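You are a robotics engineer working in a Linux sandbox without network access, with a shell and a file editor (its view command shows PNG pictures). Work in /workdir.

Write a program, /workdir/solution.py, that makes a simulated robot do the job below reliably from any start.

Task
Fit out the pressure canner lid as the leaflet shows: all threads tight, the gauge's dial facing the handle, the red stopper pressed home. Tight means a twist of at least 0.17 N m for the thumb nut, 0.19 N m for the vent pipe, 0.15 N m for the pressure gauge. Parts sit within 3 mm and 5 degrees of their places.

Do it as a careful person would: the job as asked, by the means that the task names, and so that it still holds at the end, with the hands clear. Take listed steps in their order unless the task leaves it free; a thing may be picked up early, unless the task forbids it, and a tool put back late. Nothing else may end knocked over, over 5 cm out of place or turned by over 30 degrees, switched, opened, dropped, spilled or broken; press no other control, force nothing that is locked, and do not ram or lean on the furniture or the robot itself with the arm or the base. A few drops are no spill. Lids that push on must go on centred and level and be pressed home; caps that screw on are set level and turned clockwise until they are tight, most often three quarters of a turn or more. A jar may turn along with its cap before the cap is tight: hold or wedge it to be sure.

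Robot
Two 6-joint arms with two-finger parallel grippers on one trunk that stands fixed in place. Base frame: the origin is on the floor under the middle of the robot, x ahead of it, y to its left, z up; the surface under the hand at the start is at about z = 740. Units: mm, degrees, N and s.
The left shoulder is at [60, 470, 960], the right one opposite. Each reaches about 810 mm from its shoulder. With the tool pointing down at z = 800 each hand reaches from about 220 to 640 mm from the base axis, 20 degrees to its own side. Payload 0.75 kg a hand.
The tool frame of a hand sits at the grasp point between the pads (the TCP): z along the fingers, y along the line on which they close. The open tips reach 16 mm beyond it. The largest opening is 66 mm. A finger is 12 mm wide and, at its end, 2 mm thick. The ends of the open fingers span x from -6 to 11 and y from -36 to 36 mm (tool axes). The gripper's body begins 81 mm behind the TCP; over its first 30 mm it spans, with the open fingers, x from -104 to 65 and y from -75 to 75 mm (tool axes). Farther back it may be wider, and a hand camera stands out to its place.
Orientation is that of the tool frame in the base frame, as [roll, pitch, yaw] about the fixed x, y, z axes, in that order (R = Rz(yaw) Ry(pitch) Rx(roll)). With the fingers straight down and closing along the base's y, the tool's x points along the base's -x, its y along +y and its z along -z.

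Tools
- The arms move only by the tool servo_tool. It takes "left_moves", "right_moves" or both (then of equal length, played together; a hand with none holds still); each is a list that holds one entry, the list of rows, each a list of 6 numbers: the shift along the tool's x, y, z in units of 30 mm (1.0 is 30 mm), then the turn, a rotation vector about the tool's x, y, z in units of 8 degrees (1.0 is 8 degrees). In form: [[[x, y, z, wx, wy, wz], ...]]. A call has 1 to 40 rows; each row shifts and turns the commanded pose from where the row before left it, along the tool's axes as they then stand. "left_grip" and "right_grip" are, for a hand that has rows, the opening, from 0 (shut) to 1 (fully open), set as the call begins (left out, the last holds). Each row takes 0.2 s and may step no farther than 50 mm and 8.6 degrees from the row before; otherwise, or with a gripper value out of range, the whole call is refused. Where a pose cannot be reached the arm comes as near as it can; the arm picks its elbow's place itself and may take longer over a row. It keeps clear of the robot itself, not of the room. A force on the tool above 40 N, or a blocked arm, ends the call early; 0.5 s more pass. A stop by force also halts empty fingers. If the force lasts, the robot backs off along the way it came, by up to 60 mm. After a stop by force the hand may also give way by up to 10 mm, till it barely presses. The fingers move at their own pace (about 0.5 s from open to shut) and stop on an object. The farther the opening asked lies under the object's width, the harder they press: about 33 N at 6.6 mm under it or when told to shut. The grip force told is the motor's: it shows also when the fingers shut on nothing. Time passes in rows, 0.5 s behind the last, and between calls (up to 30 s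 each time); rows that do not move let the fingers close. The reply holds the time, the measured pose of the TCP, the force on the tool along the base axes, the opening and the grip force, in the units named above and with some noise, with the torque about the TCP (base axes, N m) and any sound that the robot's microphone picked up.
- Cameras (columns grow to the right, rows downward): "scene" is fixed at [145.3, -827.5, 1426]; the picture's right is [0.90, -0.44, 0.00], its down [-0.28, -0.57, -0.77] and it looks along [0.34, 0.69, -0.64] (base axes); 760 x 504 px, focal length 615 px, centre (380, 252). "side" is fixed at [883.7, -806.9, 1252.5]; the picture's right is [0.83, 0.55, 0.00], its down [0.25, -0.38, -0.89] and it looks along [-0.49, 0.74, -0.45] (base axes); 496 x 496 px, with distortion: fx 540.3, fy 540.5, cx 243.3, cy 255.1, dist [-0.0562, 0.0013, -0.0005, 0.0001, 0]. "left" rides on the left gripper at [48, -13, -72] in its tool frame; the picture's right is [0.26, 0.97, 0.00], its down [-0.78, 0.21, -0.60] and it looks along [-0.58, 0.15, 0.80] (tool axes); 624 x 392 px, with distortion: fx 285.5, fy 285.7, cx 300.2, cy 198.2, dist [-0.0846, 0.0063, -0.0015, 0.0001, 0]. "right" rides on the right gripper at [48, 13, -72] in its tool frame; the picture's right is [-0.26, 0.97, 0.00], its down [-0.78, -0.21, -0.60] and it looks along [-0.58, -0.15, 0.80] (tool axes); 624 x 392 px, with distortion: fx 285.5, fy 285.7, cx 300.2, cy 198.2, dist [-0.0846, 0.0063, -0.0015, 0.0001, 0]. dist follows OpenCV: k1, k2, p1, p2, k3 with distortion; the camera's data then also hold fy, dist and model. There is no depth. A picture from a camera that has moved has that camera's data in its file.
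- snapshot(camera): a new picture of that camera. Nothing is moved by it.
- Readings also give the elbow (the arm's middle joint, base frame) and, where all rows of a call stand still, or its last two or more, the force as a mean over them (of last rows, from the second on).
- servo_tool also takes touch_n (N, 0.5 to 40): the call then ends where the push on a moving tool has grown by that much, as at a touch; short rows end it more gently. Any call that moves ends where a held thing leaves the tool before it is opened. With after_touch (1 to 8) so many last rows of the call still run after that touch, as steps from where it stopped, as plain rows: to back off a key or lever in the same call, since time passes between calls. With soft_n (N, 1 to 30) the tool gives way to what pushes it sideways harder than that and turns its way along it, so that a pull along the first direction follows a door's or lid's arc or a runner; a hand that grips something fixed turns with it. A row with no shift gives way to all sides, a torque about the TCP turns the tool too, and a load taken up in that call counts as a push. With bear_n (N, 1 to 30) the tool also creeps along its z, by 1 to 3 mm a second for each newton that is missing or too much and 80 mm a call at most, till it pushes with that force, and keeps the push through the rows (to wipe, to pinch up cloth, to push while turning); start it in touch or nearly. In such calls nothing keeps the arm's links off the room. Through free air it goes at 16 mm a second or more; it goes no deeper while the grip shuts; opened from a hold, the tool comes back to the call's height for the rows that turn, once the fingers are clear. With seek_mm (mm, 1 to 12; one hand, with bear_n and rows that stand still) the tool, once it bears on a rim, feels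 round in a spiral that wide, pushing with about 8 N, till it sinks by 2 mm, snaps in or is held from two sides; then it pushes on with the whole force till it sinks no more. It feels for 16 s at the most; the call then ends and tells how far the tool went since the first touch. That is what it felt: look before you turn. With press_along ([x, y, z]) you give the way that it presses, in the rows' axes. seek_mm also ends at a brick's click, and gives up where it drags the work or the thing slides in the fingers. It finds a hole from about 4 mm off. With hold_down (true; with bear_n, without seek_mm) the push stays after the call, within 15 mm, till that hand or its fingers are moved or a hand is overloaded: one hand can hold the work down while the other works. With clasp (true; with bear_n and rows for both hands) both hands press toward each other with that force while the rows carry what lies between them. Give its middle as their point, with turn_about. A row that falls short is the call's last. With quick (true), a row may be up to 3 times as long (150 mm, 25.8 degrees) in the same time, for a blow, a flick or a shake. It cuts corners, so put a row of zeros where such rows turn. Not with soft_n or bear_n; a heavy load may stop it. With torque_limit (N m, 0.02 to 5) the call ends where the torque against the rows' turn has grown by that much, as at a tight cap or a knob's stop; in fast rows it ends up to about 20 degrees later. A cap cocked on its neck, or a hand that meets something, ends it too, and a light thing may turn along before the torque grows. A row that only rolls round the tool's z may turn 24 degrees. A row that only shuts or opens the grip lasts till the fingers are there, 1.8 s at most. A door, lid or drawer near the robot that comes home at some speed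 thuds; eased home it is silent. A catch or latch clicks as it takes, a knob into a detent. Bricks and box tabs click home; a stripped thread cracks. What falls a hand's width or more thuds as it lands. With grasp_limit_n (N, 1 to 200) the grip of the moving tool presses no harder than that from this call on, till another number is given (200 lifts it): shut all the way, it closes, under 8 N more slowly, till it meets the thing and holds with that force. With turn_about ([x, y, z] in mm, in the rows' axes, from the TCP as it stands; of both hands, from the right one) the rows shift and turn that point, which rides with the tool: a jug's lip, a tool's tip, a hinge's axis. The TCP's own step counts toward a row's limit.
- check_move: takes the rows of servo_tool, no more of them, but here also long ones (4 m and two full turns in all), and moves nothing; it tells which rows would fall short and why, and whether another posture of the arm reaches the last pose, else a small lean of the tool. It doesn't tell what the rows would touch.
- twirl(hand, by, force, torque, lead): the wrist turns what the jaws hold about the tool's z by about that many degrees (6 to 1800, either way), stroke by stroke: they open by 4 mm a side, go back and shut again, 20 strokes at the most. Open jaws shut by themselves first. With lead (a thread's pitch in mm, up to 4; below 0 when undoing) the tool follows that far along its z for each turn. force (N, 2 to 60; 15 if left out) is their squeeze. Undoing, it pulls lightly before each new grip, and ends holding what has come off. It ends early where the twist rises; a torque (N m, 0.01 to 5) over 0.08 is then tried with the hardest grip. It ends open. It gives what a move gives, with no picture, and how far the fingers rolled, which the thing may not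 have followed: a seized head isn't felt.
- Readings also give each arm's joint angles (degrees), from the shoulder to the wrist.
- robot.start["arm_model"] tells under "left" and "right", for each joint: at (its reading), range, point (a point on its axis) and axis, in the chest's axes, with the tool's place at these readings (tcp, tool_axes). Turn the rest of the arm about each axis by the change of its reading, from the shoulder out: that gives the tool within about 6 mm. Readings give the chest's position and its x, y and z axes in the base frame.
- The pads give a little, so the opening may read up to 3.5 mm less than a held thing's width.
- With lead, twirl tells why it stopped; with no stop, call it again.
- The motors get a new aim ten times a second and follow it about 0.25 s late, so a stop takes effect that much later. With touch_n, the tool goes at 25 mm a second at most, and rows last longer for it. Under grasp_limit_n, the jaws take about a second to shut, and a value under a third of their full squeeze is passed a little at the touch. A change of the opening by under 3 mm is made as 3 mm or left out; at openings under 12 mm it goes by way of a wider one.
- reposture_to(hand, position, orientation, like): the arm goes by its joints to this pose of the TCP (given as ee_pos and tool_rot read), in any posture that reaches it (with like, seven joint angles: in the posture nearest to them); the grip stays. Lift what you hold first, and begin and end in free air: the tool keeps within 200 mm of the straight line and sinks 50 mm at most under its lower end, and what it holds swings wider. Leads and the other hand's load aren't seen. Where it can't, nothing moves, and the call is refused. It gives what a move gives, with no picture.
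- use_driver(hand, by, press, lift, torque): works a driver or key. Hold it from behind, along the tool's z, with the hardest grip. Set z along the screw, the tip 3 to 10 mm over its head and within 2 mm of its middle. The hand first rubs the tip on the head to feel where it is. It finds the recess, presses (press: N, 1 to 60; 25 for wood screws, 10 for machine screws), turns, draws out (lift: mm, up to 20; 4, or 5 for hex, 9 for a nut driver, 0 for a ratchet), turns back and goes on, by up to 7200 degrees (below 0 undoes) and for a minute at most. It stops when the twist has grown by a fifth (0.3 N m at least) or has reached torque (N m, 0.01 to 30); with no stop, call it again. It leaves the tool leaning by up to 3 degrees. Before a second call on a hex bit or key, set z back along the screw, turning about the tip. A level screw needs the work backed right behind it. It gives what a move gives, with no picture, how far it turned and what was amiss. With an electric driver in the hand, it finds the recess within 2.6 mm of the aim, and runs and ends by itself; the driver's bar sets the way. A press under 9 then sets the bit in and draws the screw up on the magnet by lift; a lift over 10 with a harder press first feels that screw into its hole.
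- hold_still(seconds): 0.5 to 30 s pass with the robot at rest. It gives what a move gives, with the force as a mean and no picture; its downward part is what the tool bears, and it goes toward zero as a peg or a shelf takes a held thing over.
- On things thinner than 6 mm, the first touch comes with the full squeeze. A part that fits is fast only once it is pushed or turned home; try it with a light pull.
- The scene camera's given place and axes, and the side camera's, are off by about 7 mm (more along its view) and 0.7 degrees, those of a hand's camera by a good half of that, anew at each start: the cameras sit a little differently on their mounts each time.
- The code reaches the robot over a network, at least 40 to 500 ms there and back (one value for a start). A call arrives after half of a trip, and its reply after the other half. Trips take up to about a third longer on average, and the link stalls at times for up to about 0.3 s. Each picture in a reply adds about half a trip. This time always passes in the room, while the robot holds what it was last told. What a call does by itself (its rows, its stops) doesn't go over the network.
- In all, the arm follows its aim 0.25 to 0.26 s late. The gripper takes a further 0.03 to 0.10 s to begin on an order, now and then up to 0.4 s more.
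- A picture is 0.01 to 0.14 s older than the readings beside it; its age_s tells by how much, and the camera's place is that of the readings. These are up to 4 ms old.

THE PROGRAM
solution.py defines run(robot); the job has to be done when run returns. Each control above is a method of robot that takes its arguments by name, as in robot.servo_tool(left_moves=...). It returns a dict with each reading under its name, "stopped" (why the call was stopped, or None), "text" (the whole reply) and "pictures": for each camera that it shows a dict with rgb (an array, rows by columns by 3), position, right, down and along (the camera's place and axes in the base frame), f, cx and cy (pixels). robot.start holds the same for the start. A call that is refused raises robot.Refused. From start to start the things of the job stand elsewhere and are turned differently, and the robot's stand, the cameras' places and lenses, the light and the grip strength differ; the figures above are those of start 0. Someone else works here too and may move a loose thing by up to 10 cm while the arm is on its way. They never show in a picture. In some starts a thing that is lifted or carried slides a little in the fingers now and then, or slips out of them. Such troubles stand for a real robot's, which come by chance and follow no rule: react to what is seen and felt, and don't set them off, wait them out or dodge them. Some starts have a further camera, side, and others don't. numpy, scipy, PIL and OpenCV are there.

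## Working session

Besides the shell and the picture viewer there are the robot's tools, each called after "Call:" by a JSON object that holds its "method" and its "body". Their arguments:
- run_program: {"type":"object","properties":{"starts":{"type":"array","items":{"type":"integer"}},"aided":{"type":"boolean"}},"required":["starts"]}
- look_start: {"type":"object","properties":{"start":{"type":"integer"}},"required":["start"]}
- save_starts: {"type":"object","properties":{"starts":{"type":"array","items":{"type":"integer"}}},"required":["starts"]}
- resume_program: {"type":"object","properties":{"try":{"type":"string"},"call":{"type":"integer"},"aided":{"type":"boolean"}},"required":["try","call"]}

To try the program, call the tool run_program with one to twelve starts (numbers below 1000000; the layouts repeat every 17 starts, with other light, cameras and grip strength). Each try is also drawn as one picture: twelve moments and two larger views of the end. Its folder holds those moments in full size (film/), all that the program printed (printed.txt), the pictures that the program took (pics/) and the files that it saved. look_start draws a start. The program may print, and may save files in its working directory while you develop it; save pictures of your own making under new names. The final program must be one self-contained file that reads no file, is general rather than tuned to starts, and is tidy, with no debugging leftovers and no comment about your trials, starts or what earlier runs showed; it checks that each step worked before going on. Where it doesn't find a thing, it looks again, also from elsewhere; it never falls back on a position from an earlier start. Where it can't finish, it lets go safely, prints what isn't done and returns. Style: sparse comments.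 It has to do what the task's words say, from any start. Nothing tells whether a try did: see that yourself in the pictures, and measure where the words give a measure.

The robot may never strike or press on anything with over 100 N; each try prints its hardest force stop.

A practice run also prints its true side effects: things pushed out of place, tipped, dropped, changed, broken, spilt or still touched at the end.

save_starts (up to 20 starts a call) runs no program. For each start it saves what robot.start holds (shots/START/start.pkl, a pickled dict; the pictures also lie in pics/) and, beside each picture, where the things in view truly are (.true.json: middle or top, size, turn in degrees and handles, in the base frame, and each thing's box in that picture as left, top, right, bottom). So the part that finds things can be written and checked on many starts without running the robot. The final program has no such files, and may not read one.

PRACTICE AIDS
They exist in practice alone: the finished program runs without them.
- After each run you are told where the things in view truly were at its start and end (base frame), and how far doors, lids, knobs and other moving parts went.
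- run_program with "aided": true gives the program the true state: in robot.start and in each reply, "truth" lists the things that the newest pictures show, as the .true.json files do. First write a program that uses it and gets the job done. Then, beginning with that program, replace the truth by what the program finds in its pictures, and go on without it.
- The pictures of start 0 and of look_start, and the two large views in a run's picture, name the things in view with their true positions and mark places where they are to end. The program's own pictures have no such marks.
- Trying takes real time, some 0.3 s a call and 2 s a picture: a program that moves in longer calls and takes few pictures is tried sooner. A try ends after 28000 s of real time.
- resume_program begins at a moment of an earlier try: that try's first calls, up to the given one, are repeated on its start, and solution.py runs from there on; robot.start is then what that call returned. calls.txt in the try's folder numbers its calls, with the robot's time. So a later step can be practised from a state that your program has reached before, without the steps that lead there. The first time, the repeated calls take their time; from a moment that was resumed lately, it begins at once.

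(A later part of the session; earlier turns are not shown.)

View /workdir/v/a.png

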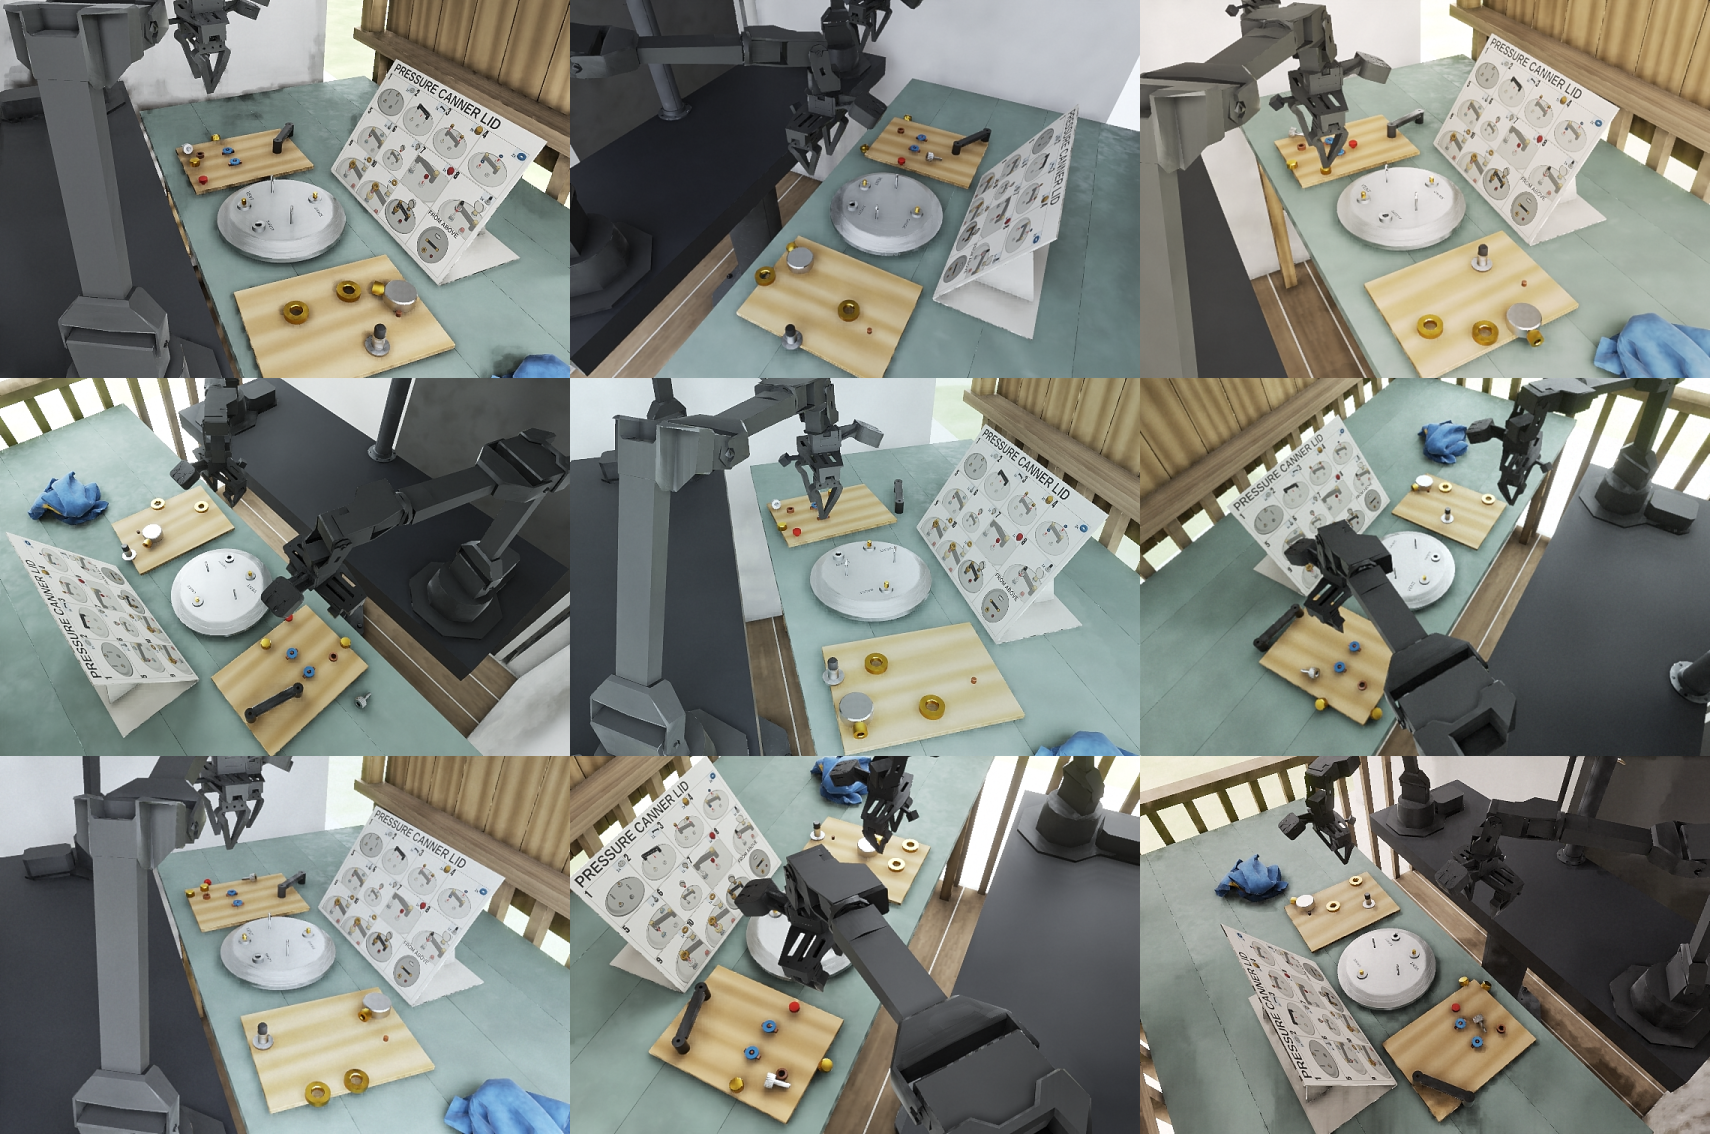

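View /workdir/v/b.png

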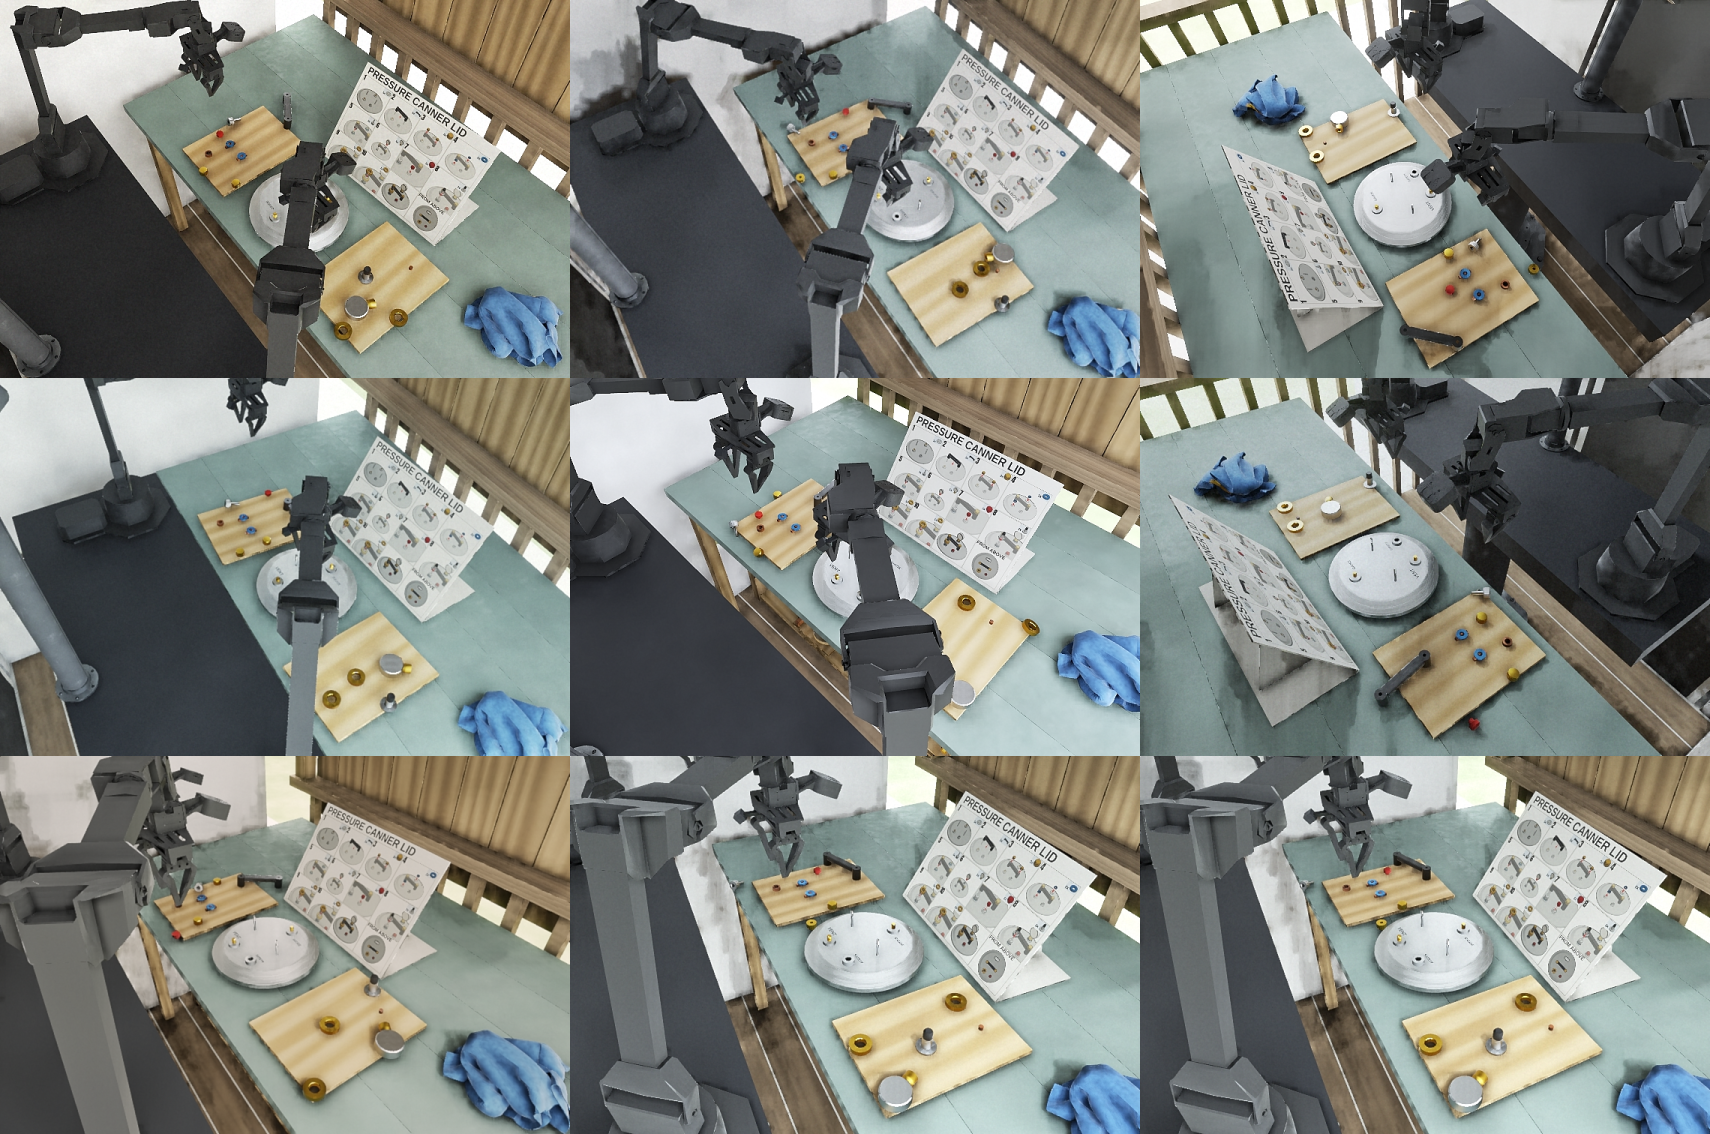

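```bash
cd /workdir; cat > solution.py <<'E'
import numpy as np, pickle, time
from scipy.spatial.transform import Rotation as Rot
def rpy(a): return Rot.from_euler('xyz',a,degrees=True).as_matrix()
def down(yaw=0,pitch=0):
    return Rot.from_euler('z',yaw,degrees=True).as_matrix()@Rot.from_euler('y',pitch,degrees=True).as_matrix()@np.diag([-1.,1,-1])
def run(robot):
    st=robot.start
    print([a for a in dir(robot) if not a.startswith('_')])
    print(st.keys()); print(st.get('truth'))
    log=[]
    last=[st]
    def pose(h): return np.array(last[0][h+'_ee_pos']),rpy(last[0][h+'_tool_rot'])
    def move(h,p,R,**k):
        p0,R0=pose(h)
        rv=Rot.from_matrix(R0.T@R).as_rotvec(degrees=True)
        n=int(max(np.linalg.norm(p-p0)/25,np.linalg.norm(rv)/7))+1
        rows=[];Rc=R0
        for i in range(n):
            rows.append(list(Rc.T@(p-p0)/n/30)+list(rv/n/8)); Rc=Rc@Rot.from_rotvec(rv/n,degrees=True).as_matrix()
        t=time.time()
        r=robot.servo_tool(**{h+'_moves':[rows]},**k); last[0]=r
        p1,R1=pose(h)
        print('move',h,p,'err',np.round(p1-p,1),np.round(Rot.from_matrix(R1@R.T).as_rotvec(degrees=True),1),r[h+'_ft_force'],r['stopped'],r['clock'],list(r['pictures']),time.time()-t)
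        return r
    def snap(c):
        r=robot.snapshot(camera=c); log.append(r); return r
    r=move('left',np.array([400,200,950.]),down()); print(r['text']); print(r.keys())
    for i in range(3):
        r=robot.servo_tool(left_moves=[[[0]*6]]); last[0]=r; print(r['left_ee_pos'],r['left_tool_rot'],r['left_ft_force'],r['clock'])
    r=snap('left'); print(r['text'],r.keys())
    move('left',np.array([450,200,850.]),down()); snap('left')
    move('left',np.array([550,220,850.]),down()); snap('left')
    move('left',np.array([320,294,810.]),down()); snap('left')
    move('left',np.array([433,33,810.]),down()); snap('left')
    move('left',np.array([400,250,950.]),down())
    move('right',np.array([470,-105,900.]),down()); snap('right')
    move('right',np.array([440,-105,840.]),down(),right_grip=0); snap('right')
    move('right',np.array([520,-105,1000.]),down(0,-20),right_grip=1); snap('right')
    move('right',np.array([400,-400,900.]),down()); snap('right')
    move('right',np.array([392,-464,810.]),down()); snap('right')
    move('right',np.array([474,-402,830.]),down()); snap('right')
    pickle.dump(log,open('log.pkl','wb'))
E
```

```text
(no output)
```

Call:
{"method": "run_program", "body": {"starts": [0], "aided": true}}

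```text
start 0: the program ran to its end; ended at 34 s after 26 calls; force stops 0; side effects: none; picture: runs/002_start0/film.png
truly, at the start (base frame, mm): canner lid middle [506.0, -105.0, 780.0], turned -87.0 degrees; bridge handle middle [603.0, 233.0, 767.0], turned -69.0 degrees; sealing washer middle [475.0, 210.0, 759.0], turned -90.0 degrees; sealing washer middle [475.0, 150.0, 759.0], turned -90.0 degrees; pressure regulator middle [484.0, -402.0, 773.0], turned 86.0 degrees; weight ring middle [378.0, -349.0, 755.0], turned 147.0 degrees; weight ring middle [595.0, -336.0, 755.0], turned -7.0 degrees; thumb nut middle [507.0, 78.0, 758.0], turned -60.0 degrees; thumb nut middle [433.0, 33.0, 748.0], turned -170.0 degrees; vent pipe middle [319.0, 294.0, 749.0], turned -63.0 degrees; pressure gauge middle [392.0, -464.0, 761.0], turned -67.0 degrees; safety stopper middle [534.0, 247.0, 759.0], turned -128.0 degrees; canner parts board middle [505.0, -380.0, 749.0], turned -90.0 degrees; canner parts board middle [505.0, 180.0, 751.0], turned -90.0 degrees
truly, at the end (base frame, mm): canner lid middle [506.0, -105.0, 780.0], turned -87.0 degrees; bridge handle middle [603.0, 233.0, 767.0], turned -69.0 degrees; sealing washer middle [475.0, 210.0, 759.0], turned -90.0 degrees; sealing washer middle [475.0, 150.0, 759.0], turned -90.0 degrees; pressure regulator middle [484.0, -402.0, 773.0], turned 86.0 degrees; weight ring middle [378.0, -349.0, 755.0], turned 147.0 degrees; weight ring middle [595.0, -336.0, 755.0], turned -7.0 degrees; thumb nut middle [507.0, 78.0, 758.0], turned -60.0 degrees; thumb nut middle [433.0, 33.0, 748.0], turned -170.0 degrees; vent pipe middle [319.0, 294.0, 749.0], turned -63.0 degrees; pressure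 gauge middle [392.0, -464.0, 761.0], turned -67.0 degrees; safety stopper middle [534.0, 247.0, 759.0], turned -128.0 degrees; canner parts board middle [505.0, -380.0, 749.0], turned -90.0 degrees; canner parts board middle [505.0, 180.0, 751.0], turned -90.0 degrees; blue t-shirt middle [685.0, -666.0, 768.0], its own corners (two of the hem, then the upper outer ends) [[622.0, -648.0, 742.0], [651.0, -735.0, 742.0], [681.0, -762.0, 741.0], [641.0, -584.0, 741.0]], the middle of its top edge [785.0, -687.0, 742.0], 20% lying open; canner lid leaflet middle [784.0, -159.0, 873.0], turned -94.0 degrees
, 0.0, 88.1, 0.2, 75.0, 38.4]
left_elbow: [170.9, 380.9, 1231.2]
right_ee_pos: [327.0, -131.0, 1033.6]
right_tool_rot: [-179.3, -0.7, -179.8]
right_ft_force: [-2.6, -4.1, -2.8]
right_ft_torque: [0.15, -0.19, -0.05]
right_grip_width: 66.0
right_finger_force: 0.1
right_joint angles: [51.7, 14.9, 0.0, 75.2, 0.1, 90.8, 51.5]
right_elbow: [143.8, -363.8, 1234.0]
left joints allow a turn about the tool's z of: [210.0, -130.0]
chest position: [0.1, 0.0, 960.0]
chest axes: [[1.0, 0.0, 0.0], [0.0, 1.0, 0.0], [0.0, 0.0, 1.0]]
dict_keys(['stopped', 'text', 'clock', 'left_ee_pos', 'left_tool_rot', 'left_ft_force', 'left_ft_torque', 'left_grip_width', 'left_finger_force', 'left_joint angles', 'left_elbow', 'right_ee_pos', 'right_tool_rot', 'right_ft_force', 'right_ft_torque', 'right_grip_width', 'right_finger_force', 'right_joint angles', 'right_elbow', "left joints allow a turn about the tool's z of", 'chest position', 'chest axes', 'truth', 'pictures'])
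[399.1, 199.3, 954.6] [-179.6, 0.2, 180.0] [0.4, -0.6, 3.7] 3.4
[399.0, 199.4, 954.4] [-179.6, 0.2, 180.0] [0.2, -0.8, 4.0] 4.3
[399.0, 199.4, 954.2] [-179.7, 0.2, 180.0] [0.1, -0.2, 4.5] 5.3
taken dict_keys(['stopped', 'text', 'taken', 'truth', 'pictures'])
move left [450. 200. 850.] err [-2.6 -0.1 -3.3] [ 0.   0.5 -0.1] [-7.4, 5.9, 2.1] None 7.3 [] 1.3094842433929443
move left [550. 220. 850.] err [ 1.8 -1.7 -1. ] [-0.3  0.2  0.4] [-14.2, 7.1, -0.6] None 9.3 [] 1.3741464614868164
move left [320. 294. 810.] err [ 2.9  2.6 -2.5] [ 0.2  0.5 -0.2] [7.4, -4.7, -4.0] None 12.4 [] 1.9269003868103027
move left [433.  33. 810.] err [-0.4  2.6  4.2] [ 0.2 -0.6 -0.3] [-10.5, 13.3, 0.5] None 15.9 [] 2.518440008163452
move left [400. 250. 950.] err [-1.6 -5.  -6.5] [-0.1 -0.   0.4] [8.3, -7.1, -0.9] None 19.1 [] 2.2537710666656494
move right [ 470. -105.  900.] err [-1.5 -1.8  1. ] [ 0.1  0.2 -0.1] [-13.2, -10.8, -1.1] None 21.5 [] 1.8914005756378174
move right [ 440. -105.  840.] err [ 2.2  0.1 -6.3] [-0.4  0.6  0. ] [9.8, 9.6, -2.4] None 23.1 [] 1.024855136871338
move right [ 520. -105. 1000.] err [-5.3  1.8 -2.6] [-0.3  0.2  0.1] [-3.7, -3.1, -4.5] None 25.7 [] 1.7760124206542969
move right [ 400. -400.  900.] err [ 4.1  2.2 -0.9] [ 1.2 -0.7  0.2] [10.2, 3.1, -0.7] None 29.5 [] 2.7012693881988525
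move right [ 392. -464.  810.] err [2.1 1.7 6.8] [ 0.5 -1.  -0.2] [1.2, 0.0, 4.3] None 31.5 [] 1.3565216064453125
move right [ 474. -402.  830.] err [-5.2 -1.  -4.5] [-0.1  0.5 -0.2] [-9.0, -2.6, 1.6] None 33.6 [] 1.4120032787322998
```

```bash
cd /workdir; ls -R runs/002_start0 | head -80; head -c 1200 runs/002_start0/printed.txt; echo; grep -n "^move" runs/002_start0/printed.txt | head -1; head -8 runs/002_start0/calls.txt | cut -c1-300; cat > dev/mont.py <<'E'
import cv2,numpy as np,sys
def mont(ims,cols,out,scale=1.0):
    ims=[cv2.imread(i) if isinstance(i,str) else i for i in ims]
    h=max(i.shape[0] for i in ims);w=max(i.shape[1] for i in ims)
    rows=(len(ims)+cols-1)//cols
    M=np.zeros((rows*h,cols*w,3),np.uint8)
    for k,i in enumerate(ims): M[k//cols*h:k//cols*h+i.shape[0],k%cols*w:k%cols*w+i.shape[1]]=i
    if scale!=1: M=cv2.resize(M,None,fx=scale,fy=scale,interpolation=cv2.INTER_CUBIC if scale>1 else cv2.INTER_AREA)
    cv2.imwrite(out,M)
if __name__=='__main__':
    mont(sys.argv[4:],int(sys.argv[2]),sys.argv[1],float(sys.argv[3]))
E
python3 dev/mont.py v/a.png 3 1 runs/002_start0/pics/*[1-9]_*.png runs/002_start0/pics/*10_*.png
```

```text
runs/002_start0:
calls.txt
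film
film.png
log.pkl
pics
printed.txt
solution.py

runs/002_start0/film:
00_0s.png
01_5s.png
02_5s.png
03_12s.png
04_12s.png
05_19s.png
06_19s.png
07_26s.png
08_26s.png
09_32s.png
10_32s.png
11_34s.png

runs/002_start0/pics:
000_left.json
000_left.png
000_right.json
000_right.png
000_scene.json
000_scene.png
000_side.json
000_side.png
006_left.json
006_left.png
008_left.json
008_left.png
010_left.json
010_left.png
013_left.json
013_left.png
015_left.json
015_left.png
019_right.json
019_right.png
021_right.json
021_right.png
024_right.json
024_right.png
026_right.json
026_right.png
029_right.json
029_right.png
031_right.json
031_right.png
['Refused', 'start']
dict_keys(['stopped', 'text', 'clock', 'left_ee_pos', 'left_tool_rot', 'left_ft_force', 'left_ft_torque', 'left_grip_width', 'left_finger_force', 'left_joint angles', 'left_elbow', 'right_ee_pos', 'right_tool_rot', 'right_ft_force', 'right_ft_torque', 'right_grip_width', 'right_finger_force', 'right_joint angles', 'right_elbow', 'chest position', 'chest axes', 'truth', 'pictures', 'arm_model'])
[{'name': 'canner lid', 'centre': [506.0, -105.0, 780.0], 'size': [270.0, 270.0, 80.0], 'yaw': -87.0, 'tilt': 0, 'foot_top_z': [740.0, 820.0]}, {'name': 'bridge handle', 'centre': [603.0, 233.0, 767.0], 'size': [140.0, 24.0, 34.0], 'yaw': -69.0, 'tilt': 0, 'foot_top_z': [750.0, 784.0]}, {'name': 'sealing washer', 'centre': [475.0, 210.0, 759.0], 'size': [25.0, 25.0, 4.0], 'yaw': -90.0, 'tilt': 0, 'foot_top_z': [757.0, 761.0]}, {'name': 'sealing washer', 'centre': [475.0, 150.0, 759.0], 'size': [25.0, 25.0, 4.0], 'yaw': -90.0, 'tilt': 0, 'foot_top_z': [757.0, 761.0]}, {'name': 'pressure regulator', 'centre': [484.0, -402.0, 773.0], 'size': [38.0, 38.0, 46.0], 'yaw': 86.0, 'tilt': 0, 'foot_top_z': [750.0, 796.0]}, {'name': 'weight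 ring', 'centre': [378.0, -349.0, 755.0], '
4:move left [400. 200. 950.] err [-0.9 -0.6  5.3] [-0.4 -0.2 -0. ] [1.7, -0.9, 3.4] None 2.5 [] 1.7595751285552979
1 2.5 s servo_tool
2 3.4 s servo_tool
3 4.3 s servo_tool
4 5.3 s servo_tool
5 5.5 s snapshot
6 7.3 s servo_tool
7 7.5 s snapshot
8 9.3 s servo_tool
```

View /workdir/v/a.png

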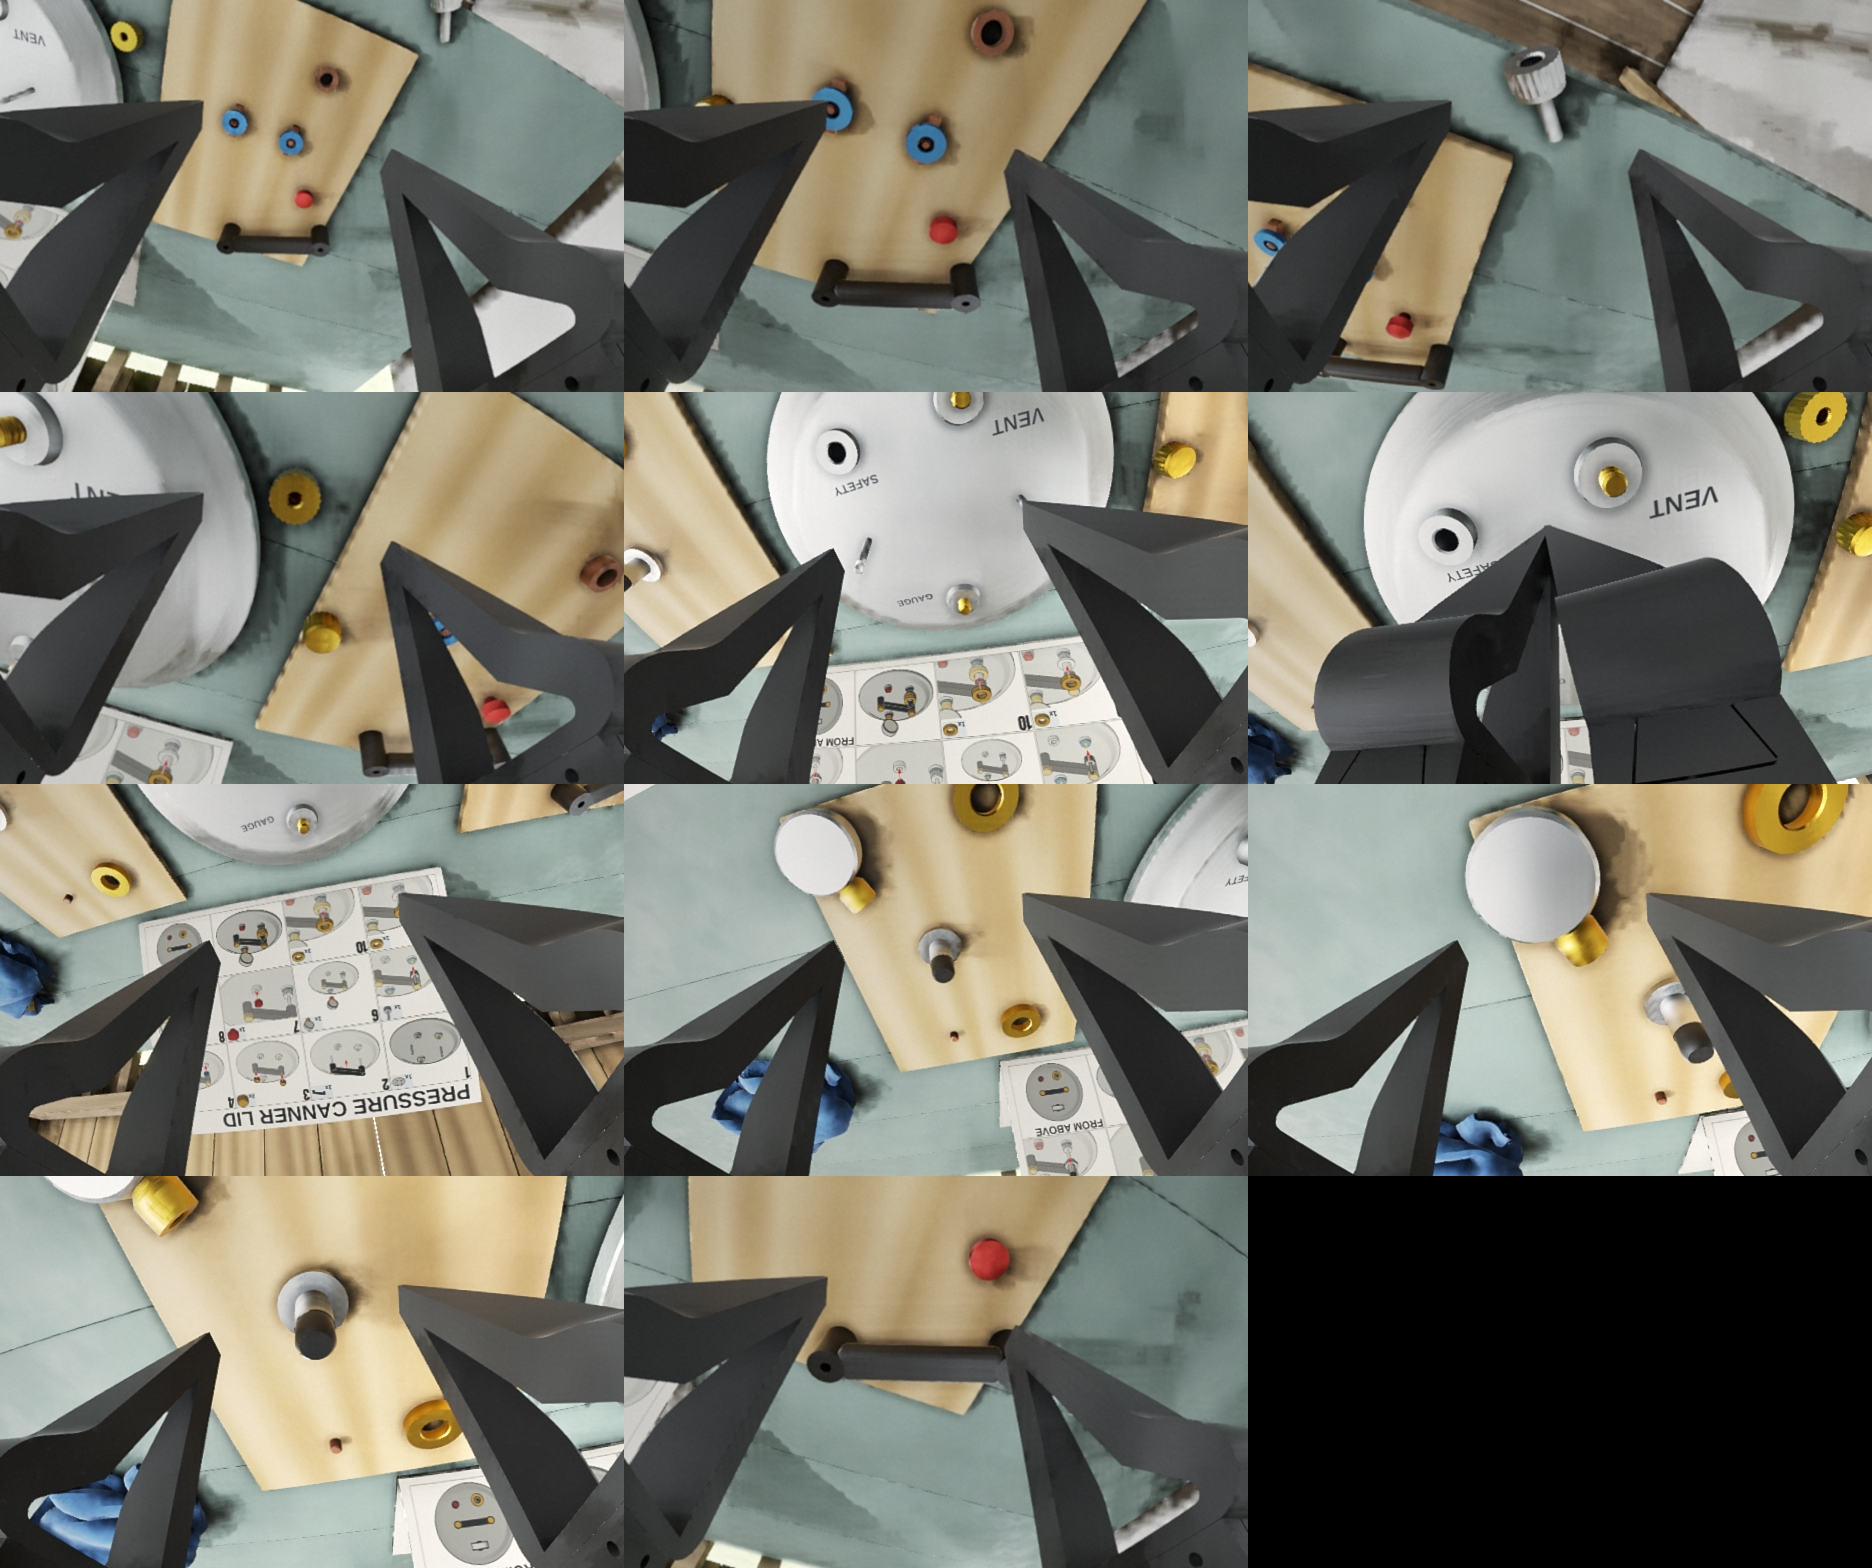

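```bash
cd /workdir; cat > dev/base0.py <<'E'
import numpy as np, pickle, time
from scipy.spatial.transform import Rotation as Rot
def rpy(a): return Rot.from_euler('xyz',a,degrees=True).as_matrix()
def rz(a): return Rot.from_euler('z',a,degrees=True).as_matrix()
def ry(a): return Rot.from_euler('y',a,degrees=True).as_matrix()
def rx(a): return Rot.from_euler('x',a,degrees=True).as_matrix()
D=np.diag([-1.,1,-1])
class B:
    def __init__(s,robot):
        s.r=robot; s.last=robot.start; s.log=[]; s.calls=[]
    def pose(s,h): return np.array(s.last[h+'_ee_pos']),rpy(s.last[h+'_tool_rot'])
    def rows(s,p0,R0,p,R,v=30,w=8):
        rv=Rot.from_matrix(R0.T@R).as_rotvec(degrees=True)
        n=int(max(np.linalg.norm(p-p0)/v,np.linalg.norm(rv)/w))+1
        rows=[];Rc=R0
        for i in range(n):
            rows.append(list(Rc.T@(p-p0)/n/30)+list(rv/n/8)); Rc=Rc@Rot.from_rotvec(rv/n,degrees=True).as_matrix()
        return rows
    def move(s,h,p,R,v=30,w=8,**k):
        p=np.array(p,float)
        r=s.r.servo_tool(**{h+'_moves':[s.rows(*s.pose(h),p,R,v,w)]},**k); s.last=r
        s.calls.append((h,p,R,{a:b for a,b in r.items() if a not in('pictures','truth')}))
        return r
    def snap(s,c):
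        r=s.r.snapshot(camera=c); s.log.append((c,r['pictures'][c],{a:b for a,b in s.last.items() if a not in('pictures','text')})); return r
    def save(s):
        pickle.dump(dict(log=s.log,calls=s.calls,start=s.r.start),open('log.pkl','wb'))
E
cp dev/base0.py solution.py; cat >> solution.py <<'E'
def run(robot):
    b=B(robot); rng=np.random.default_rng(1)
    T={t['name']:t for t in robot.start['truth']}
    lid=np.array(T['canner lid']['centre'])
    b.move('right',[300,-380,1000],D)
    for h,sg in (('left',1),('right',-1)):
        sh=np.array([60,470*sg])
        for i in range(36):
            while True:
                p=np.array([rng.uniform(300,lid[0]+40),lid[1]+sg*rng.uniform(-60,330),rng.uniform(880,1040)])
                d=p[:2]-sh; az=np.degrees(np.arctan2(d[1],d[0]))
                R=rz(az)@ry(-rng.uniform(-15,40))@rx(rng.uniform(-25,25))@rz(-az+rng.uniform(-70,70)-sg*15)@D
                w=p-200*R[:,2]
                if 330<np.linalg.norm(w-np.r_[sh,960])<580: break
            r=b.move(h,p,R)
            if r['stopped']: print(i,r['stopped'])
            b.snap(h)
        b.move(h,[300,380*sg,1000],D)
    b.save()
E
```

```text
(no output)
```

Call:
{"method": "run_program", "body": {"starts": [3,7], "aided": true}}

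```text
start 3: the program ran to its end; ended at 195 s after 147 calls; force stops 0; side effects: none; picture: runs/003_start3/film.png
truly, at the start (base frame, mm): canner lid middle [516.0, -2.0, 780.0], turned -86.0 degrees; bridge handle middle [679.0, 291.0, 763.0], turned 24.0 degrees; sealing washer middle [475.0, 310.0, 759.0], turned -90.0 degrees; sealing washer middle [475.0, 250.0, 759.0], turned -90.0 degrees; pressure regulator middle [563.0, -233.0, 773.0], turned -133.0 degrees; weight ring middle [409.0, -313.0, 755.0], turned -6.0 degrees; weight ring middle [479.0, -366.0, 755.0], turned 175.0 degrees; thumb nut middle [421.0, 193.0, 758.0], turned 143.0 degrees; thumb nut middle [360.0, 252.0, 758.0], turned -14.0 degrees; vent pipe middle [417.0, 378.0, 759.0], turned -16.0 degrees; pressure gauge middle [543.0, -387.0, 761.0], turned 169.0 degrees; safety stopper middle [518.0, 263.0, 759.0], turned -130.0 degrees; canner parts board middle [505.0, 280.0, 751.0], turned -90.0 degrees; canner parts board middle [505.0, -280.0, 749.0], turned -90.0 degrees
truly, at the end (base frame, mm): canner lid middle [516.0, -2.0, 780.0], turned -86.0 degrees; bridge handle middle [679.0, 291.0, 763.0], turned 24.0 degrees; sealing washer middle [475.0, 310.0, 759.0], turned -90.0 degrees; sealing washer middle [475.0, 250.0, 759.0], turned -90.0 degrees; pressure regulator middle [563.0, -233.0, 773.0], turned -133.0 degrees; weight ring middle [409.0, -313.0, 755.0], turned -6.0 degrees; weight ring middle [479.0, -366.0, 755.0], turned 175.0 degrees; thumb nut middle [421.0, 193.0, 758.0], turned 143.0 degrees; thumb nut middle [360.0, 252.0, 758.0], turned -14.0 degrees; vent pipe middle [417.0, 378.0, 759.0], turned -16.0 degrees; pressure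 gauge middle [543.0, -387.0, 761.0], turned 169.0 degrees; safety stopper middle [518.0, 263.0, 759.0], turned -130.0 degrees; canner parts board middle [505.0, -280.0, 749.0], turned -90.0 degrees; canner parts board middle [505.0, 280.0, 751.0], turned -90.0 degrees

start 7: the program ran to its end; ended at 188 s after 147 calls; force stops 0; side effects: none; picture: runs/003_start7/film.png
truly, at the start (base frame, mm): canner lid middle [406.0, 19.0, 780.0], turned -90.0 degrees; bridge handle middle [550.0, 289.0, 763.0], turned 38.0 degrees; sealing washer middle [375.0, 310.0, 759.0], turned -90.0 degrees; sealing washer middle [375.0, 250.0, 759.0], turned -90.0 degrees; pressure regulator middle [281.0, -238.0, 773.0], turned 161.0 degrees; weight ring middle [399.0, -377.0, 755.0], turned 94.0 degrees; weight ring middle [328.0, -378.0, 755.0], turned 89.0 degrees; thumb nut middle [310.0, 368.0, 758.0], turned 61.0 degrees; thumb nut middle [265.0, 349.0, 758.0], turned 159.0 degrees; vent pipe middle [445.0, 373.0, 759.0], turned 67.0 degrees; pressure gauge middle [512.0, -240.0, 761.0], turned 114.0 degrees; safety stopper middle [328.0, 404.0, 751.0], turned -178.0 degrees; canner parts board middle [405.0, 280.0, 751.0], turned -90.0 degrees; canner lid leaflet middle [684.0, -34.0, 873.0], turned -88.0 degrees; canner parts board middle [403.0, -277.0, 749.0], turned -94.0 degrees
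truly, at the end (base frame, mm): canner lid middle [406.0, 19.0, 780.0], turned -90.0 degrees; bridge handle middle [550.0, 289.0, 763.0], turned 38.0 degrees; sealing washer middle [375.0, 310.0, 759.0], turned -90.0 degrees; sealing washer middle [375.0, 250.0, 759.0], turned -90.0 degrees; pressure regulator middle [281.0, -238.0, 773.0], turned 161.0 degrees; weight ring middle [399.0, -377.0, 755.0], turned 94.0 degrees; weight ring middle [328.0, -378.0, 755.0], turned 89.0 degrees; thumb nut middle [310.0, 368.0, 758.0], turned 61.0 degrees; thumb nut middle [265.0, 349.0, 758.0], turned 159.0 degrees; vent pipe middle [445.0, 373.0, 759.0], turned 67.0 degrees; pressure gauge middle [512.0, -240.0, 761.0], turned 114.0 degrees; safety stopper middle [328.0, 404.0, 751.0], turned -178.0 degrees; canner parts board middle [405.0, 280.0, 751.0], turned -90.0 degrees; canner parts board middle [403.0, -277.0, 749.0], turned -94.0 degrees; blue t-shirt middle [585.0, -566.0, 768.0], its own corners (two of the hem, then the upper outer ends) [[522.0, -548.0, 742.0], [551.0, -635.0, 742.0], [581.0, -662.0, 741.0], [541.0, -484.0, 741.0]], the middle of its top edge [685.0, -587.0, 742.0], 20% lying open
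```

```bash
cd /workdir; cat > dev/cam.py <<'E'
import numpy as np, cv2, pickle
from scipy.spatial.transform import Rotation as Rot
def rpy(a): return Rot.from_euler('xyz',a,degrees=True).as_matrix()
def KD(p): return np.array([[p['f'],0,p['cx']],[0,p.get('fy',p['f']),p['cy']],[0,0,1.]]),np.array(p.get('dist',np.zeros(5)),float)
def camRt(p):
    R=np.array([p['right'],p['down'],p['along']]).T
    u,_,v=np.linalg.svd(R); return u@v,np.array(p['position'],float)
def proj(p,X,Rt=None):
    R,t=Rt or camRt(p); K,d=KD(p)
    Y=(np.atleast_2d(X)-t)@R
    return cv2.projectPoints(Y.astype(float),np.zeros(3),np.zeros(3),K,d)[0][:,0],Y[:,2]
E
python3 - <<'E'
import sys; sys.path.insert(0,'dev')
from cam import *; from mont import mont
L=pickle.load(open('runs/003_start3/log.pkl','rb'))
T=L['start']['truth']; ims=[]
for c,p,r in L['log'][::6]:
    im=p['rgb'][...,::-1].copy()
    for t in T:
        u,z=proj(p,t['centre'])
        if z[0]>20 and np.abs(u).max()<800: cv2.circle(im,tuple(int(x) for x in u[0]),3,(255,0,255),-1)
    a=np.linspace(0,6.283,100); u,z=proj(p,np.c_[516+135*np.cos(a),-2+135*np.sin(a),745+0*a])
    for q in u: 
        if np.abs(q).max()<800: cv2.circle(im,tuple(int(x) for x in q),1,(0,0,255),-1)
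    ims.append(im)
mont(ims,3,'v/a.png',0.8)
E
```

```text
(no output)
```

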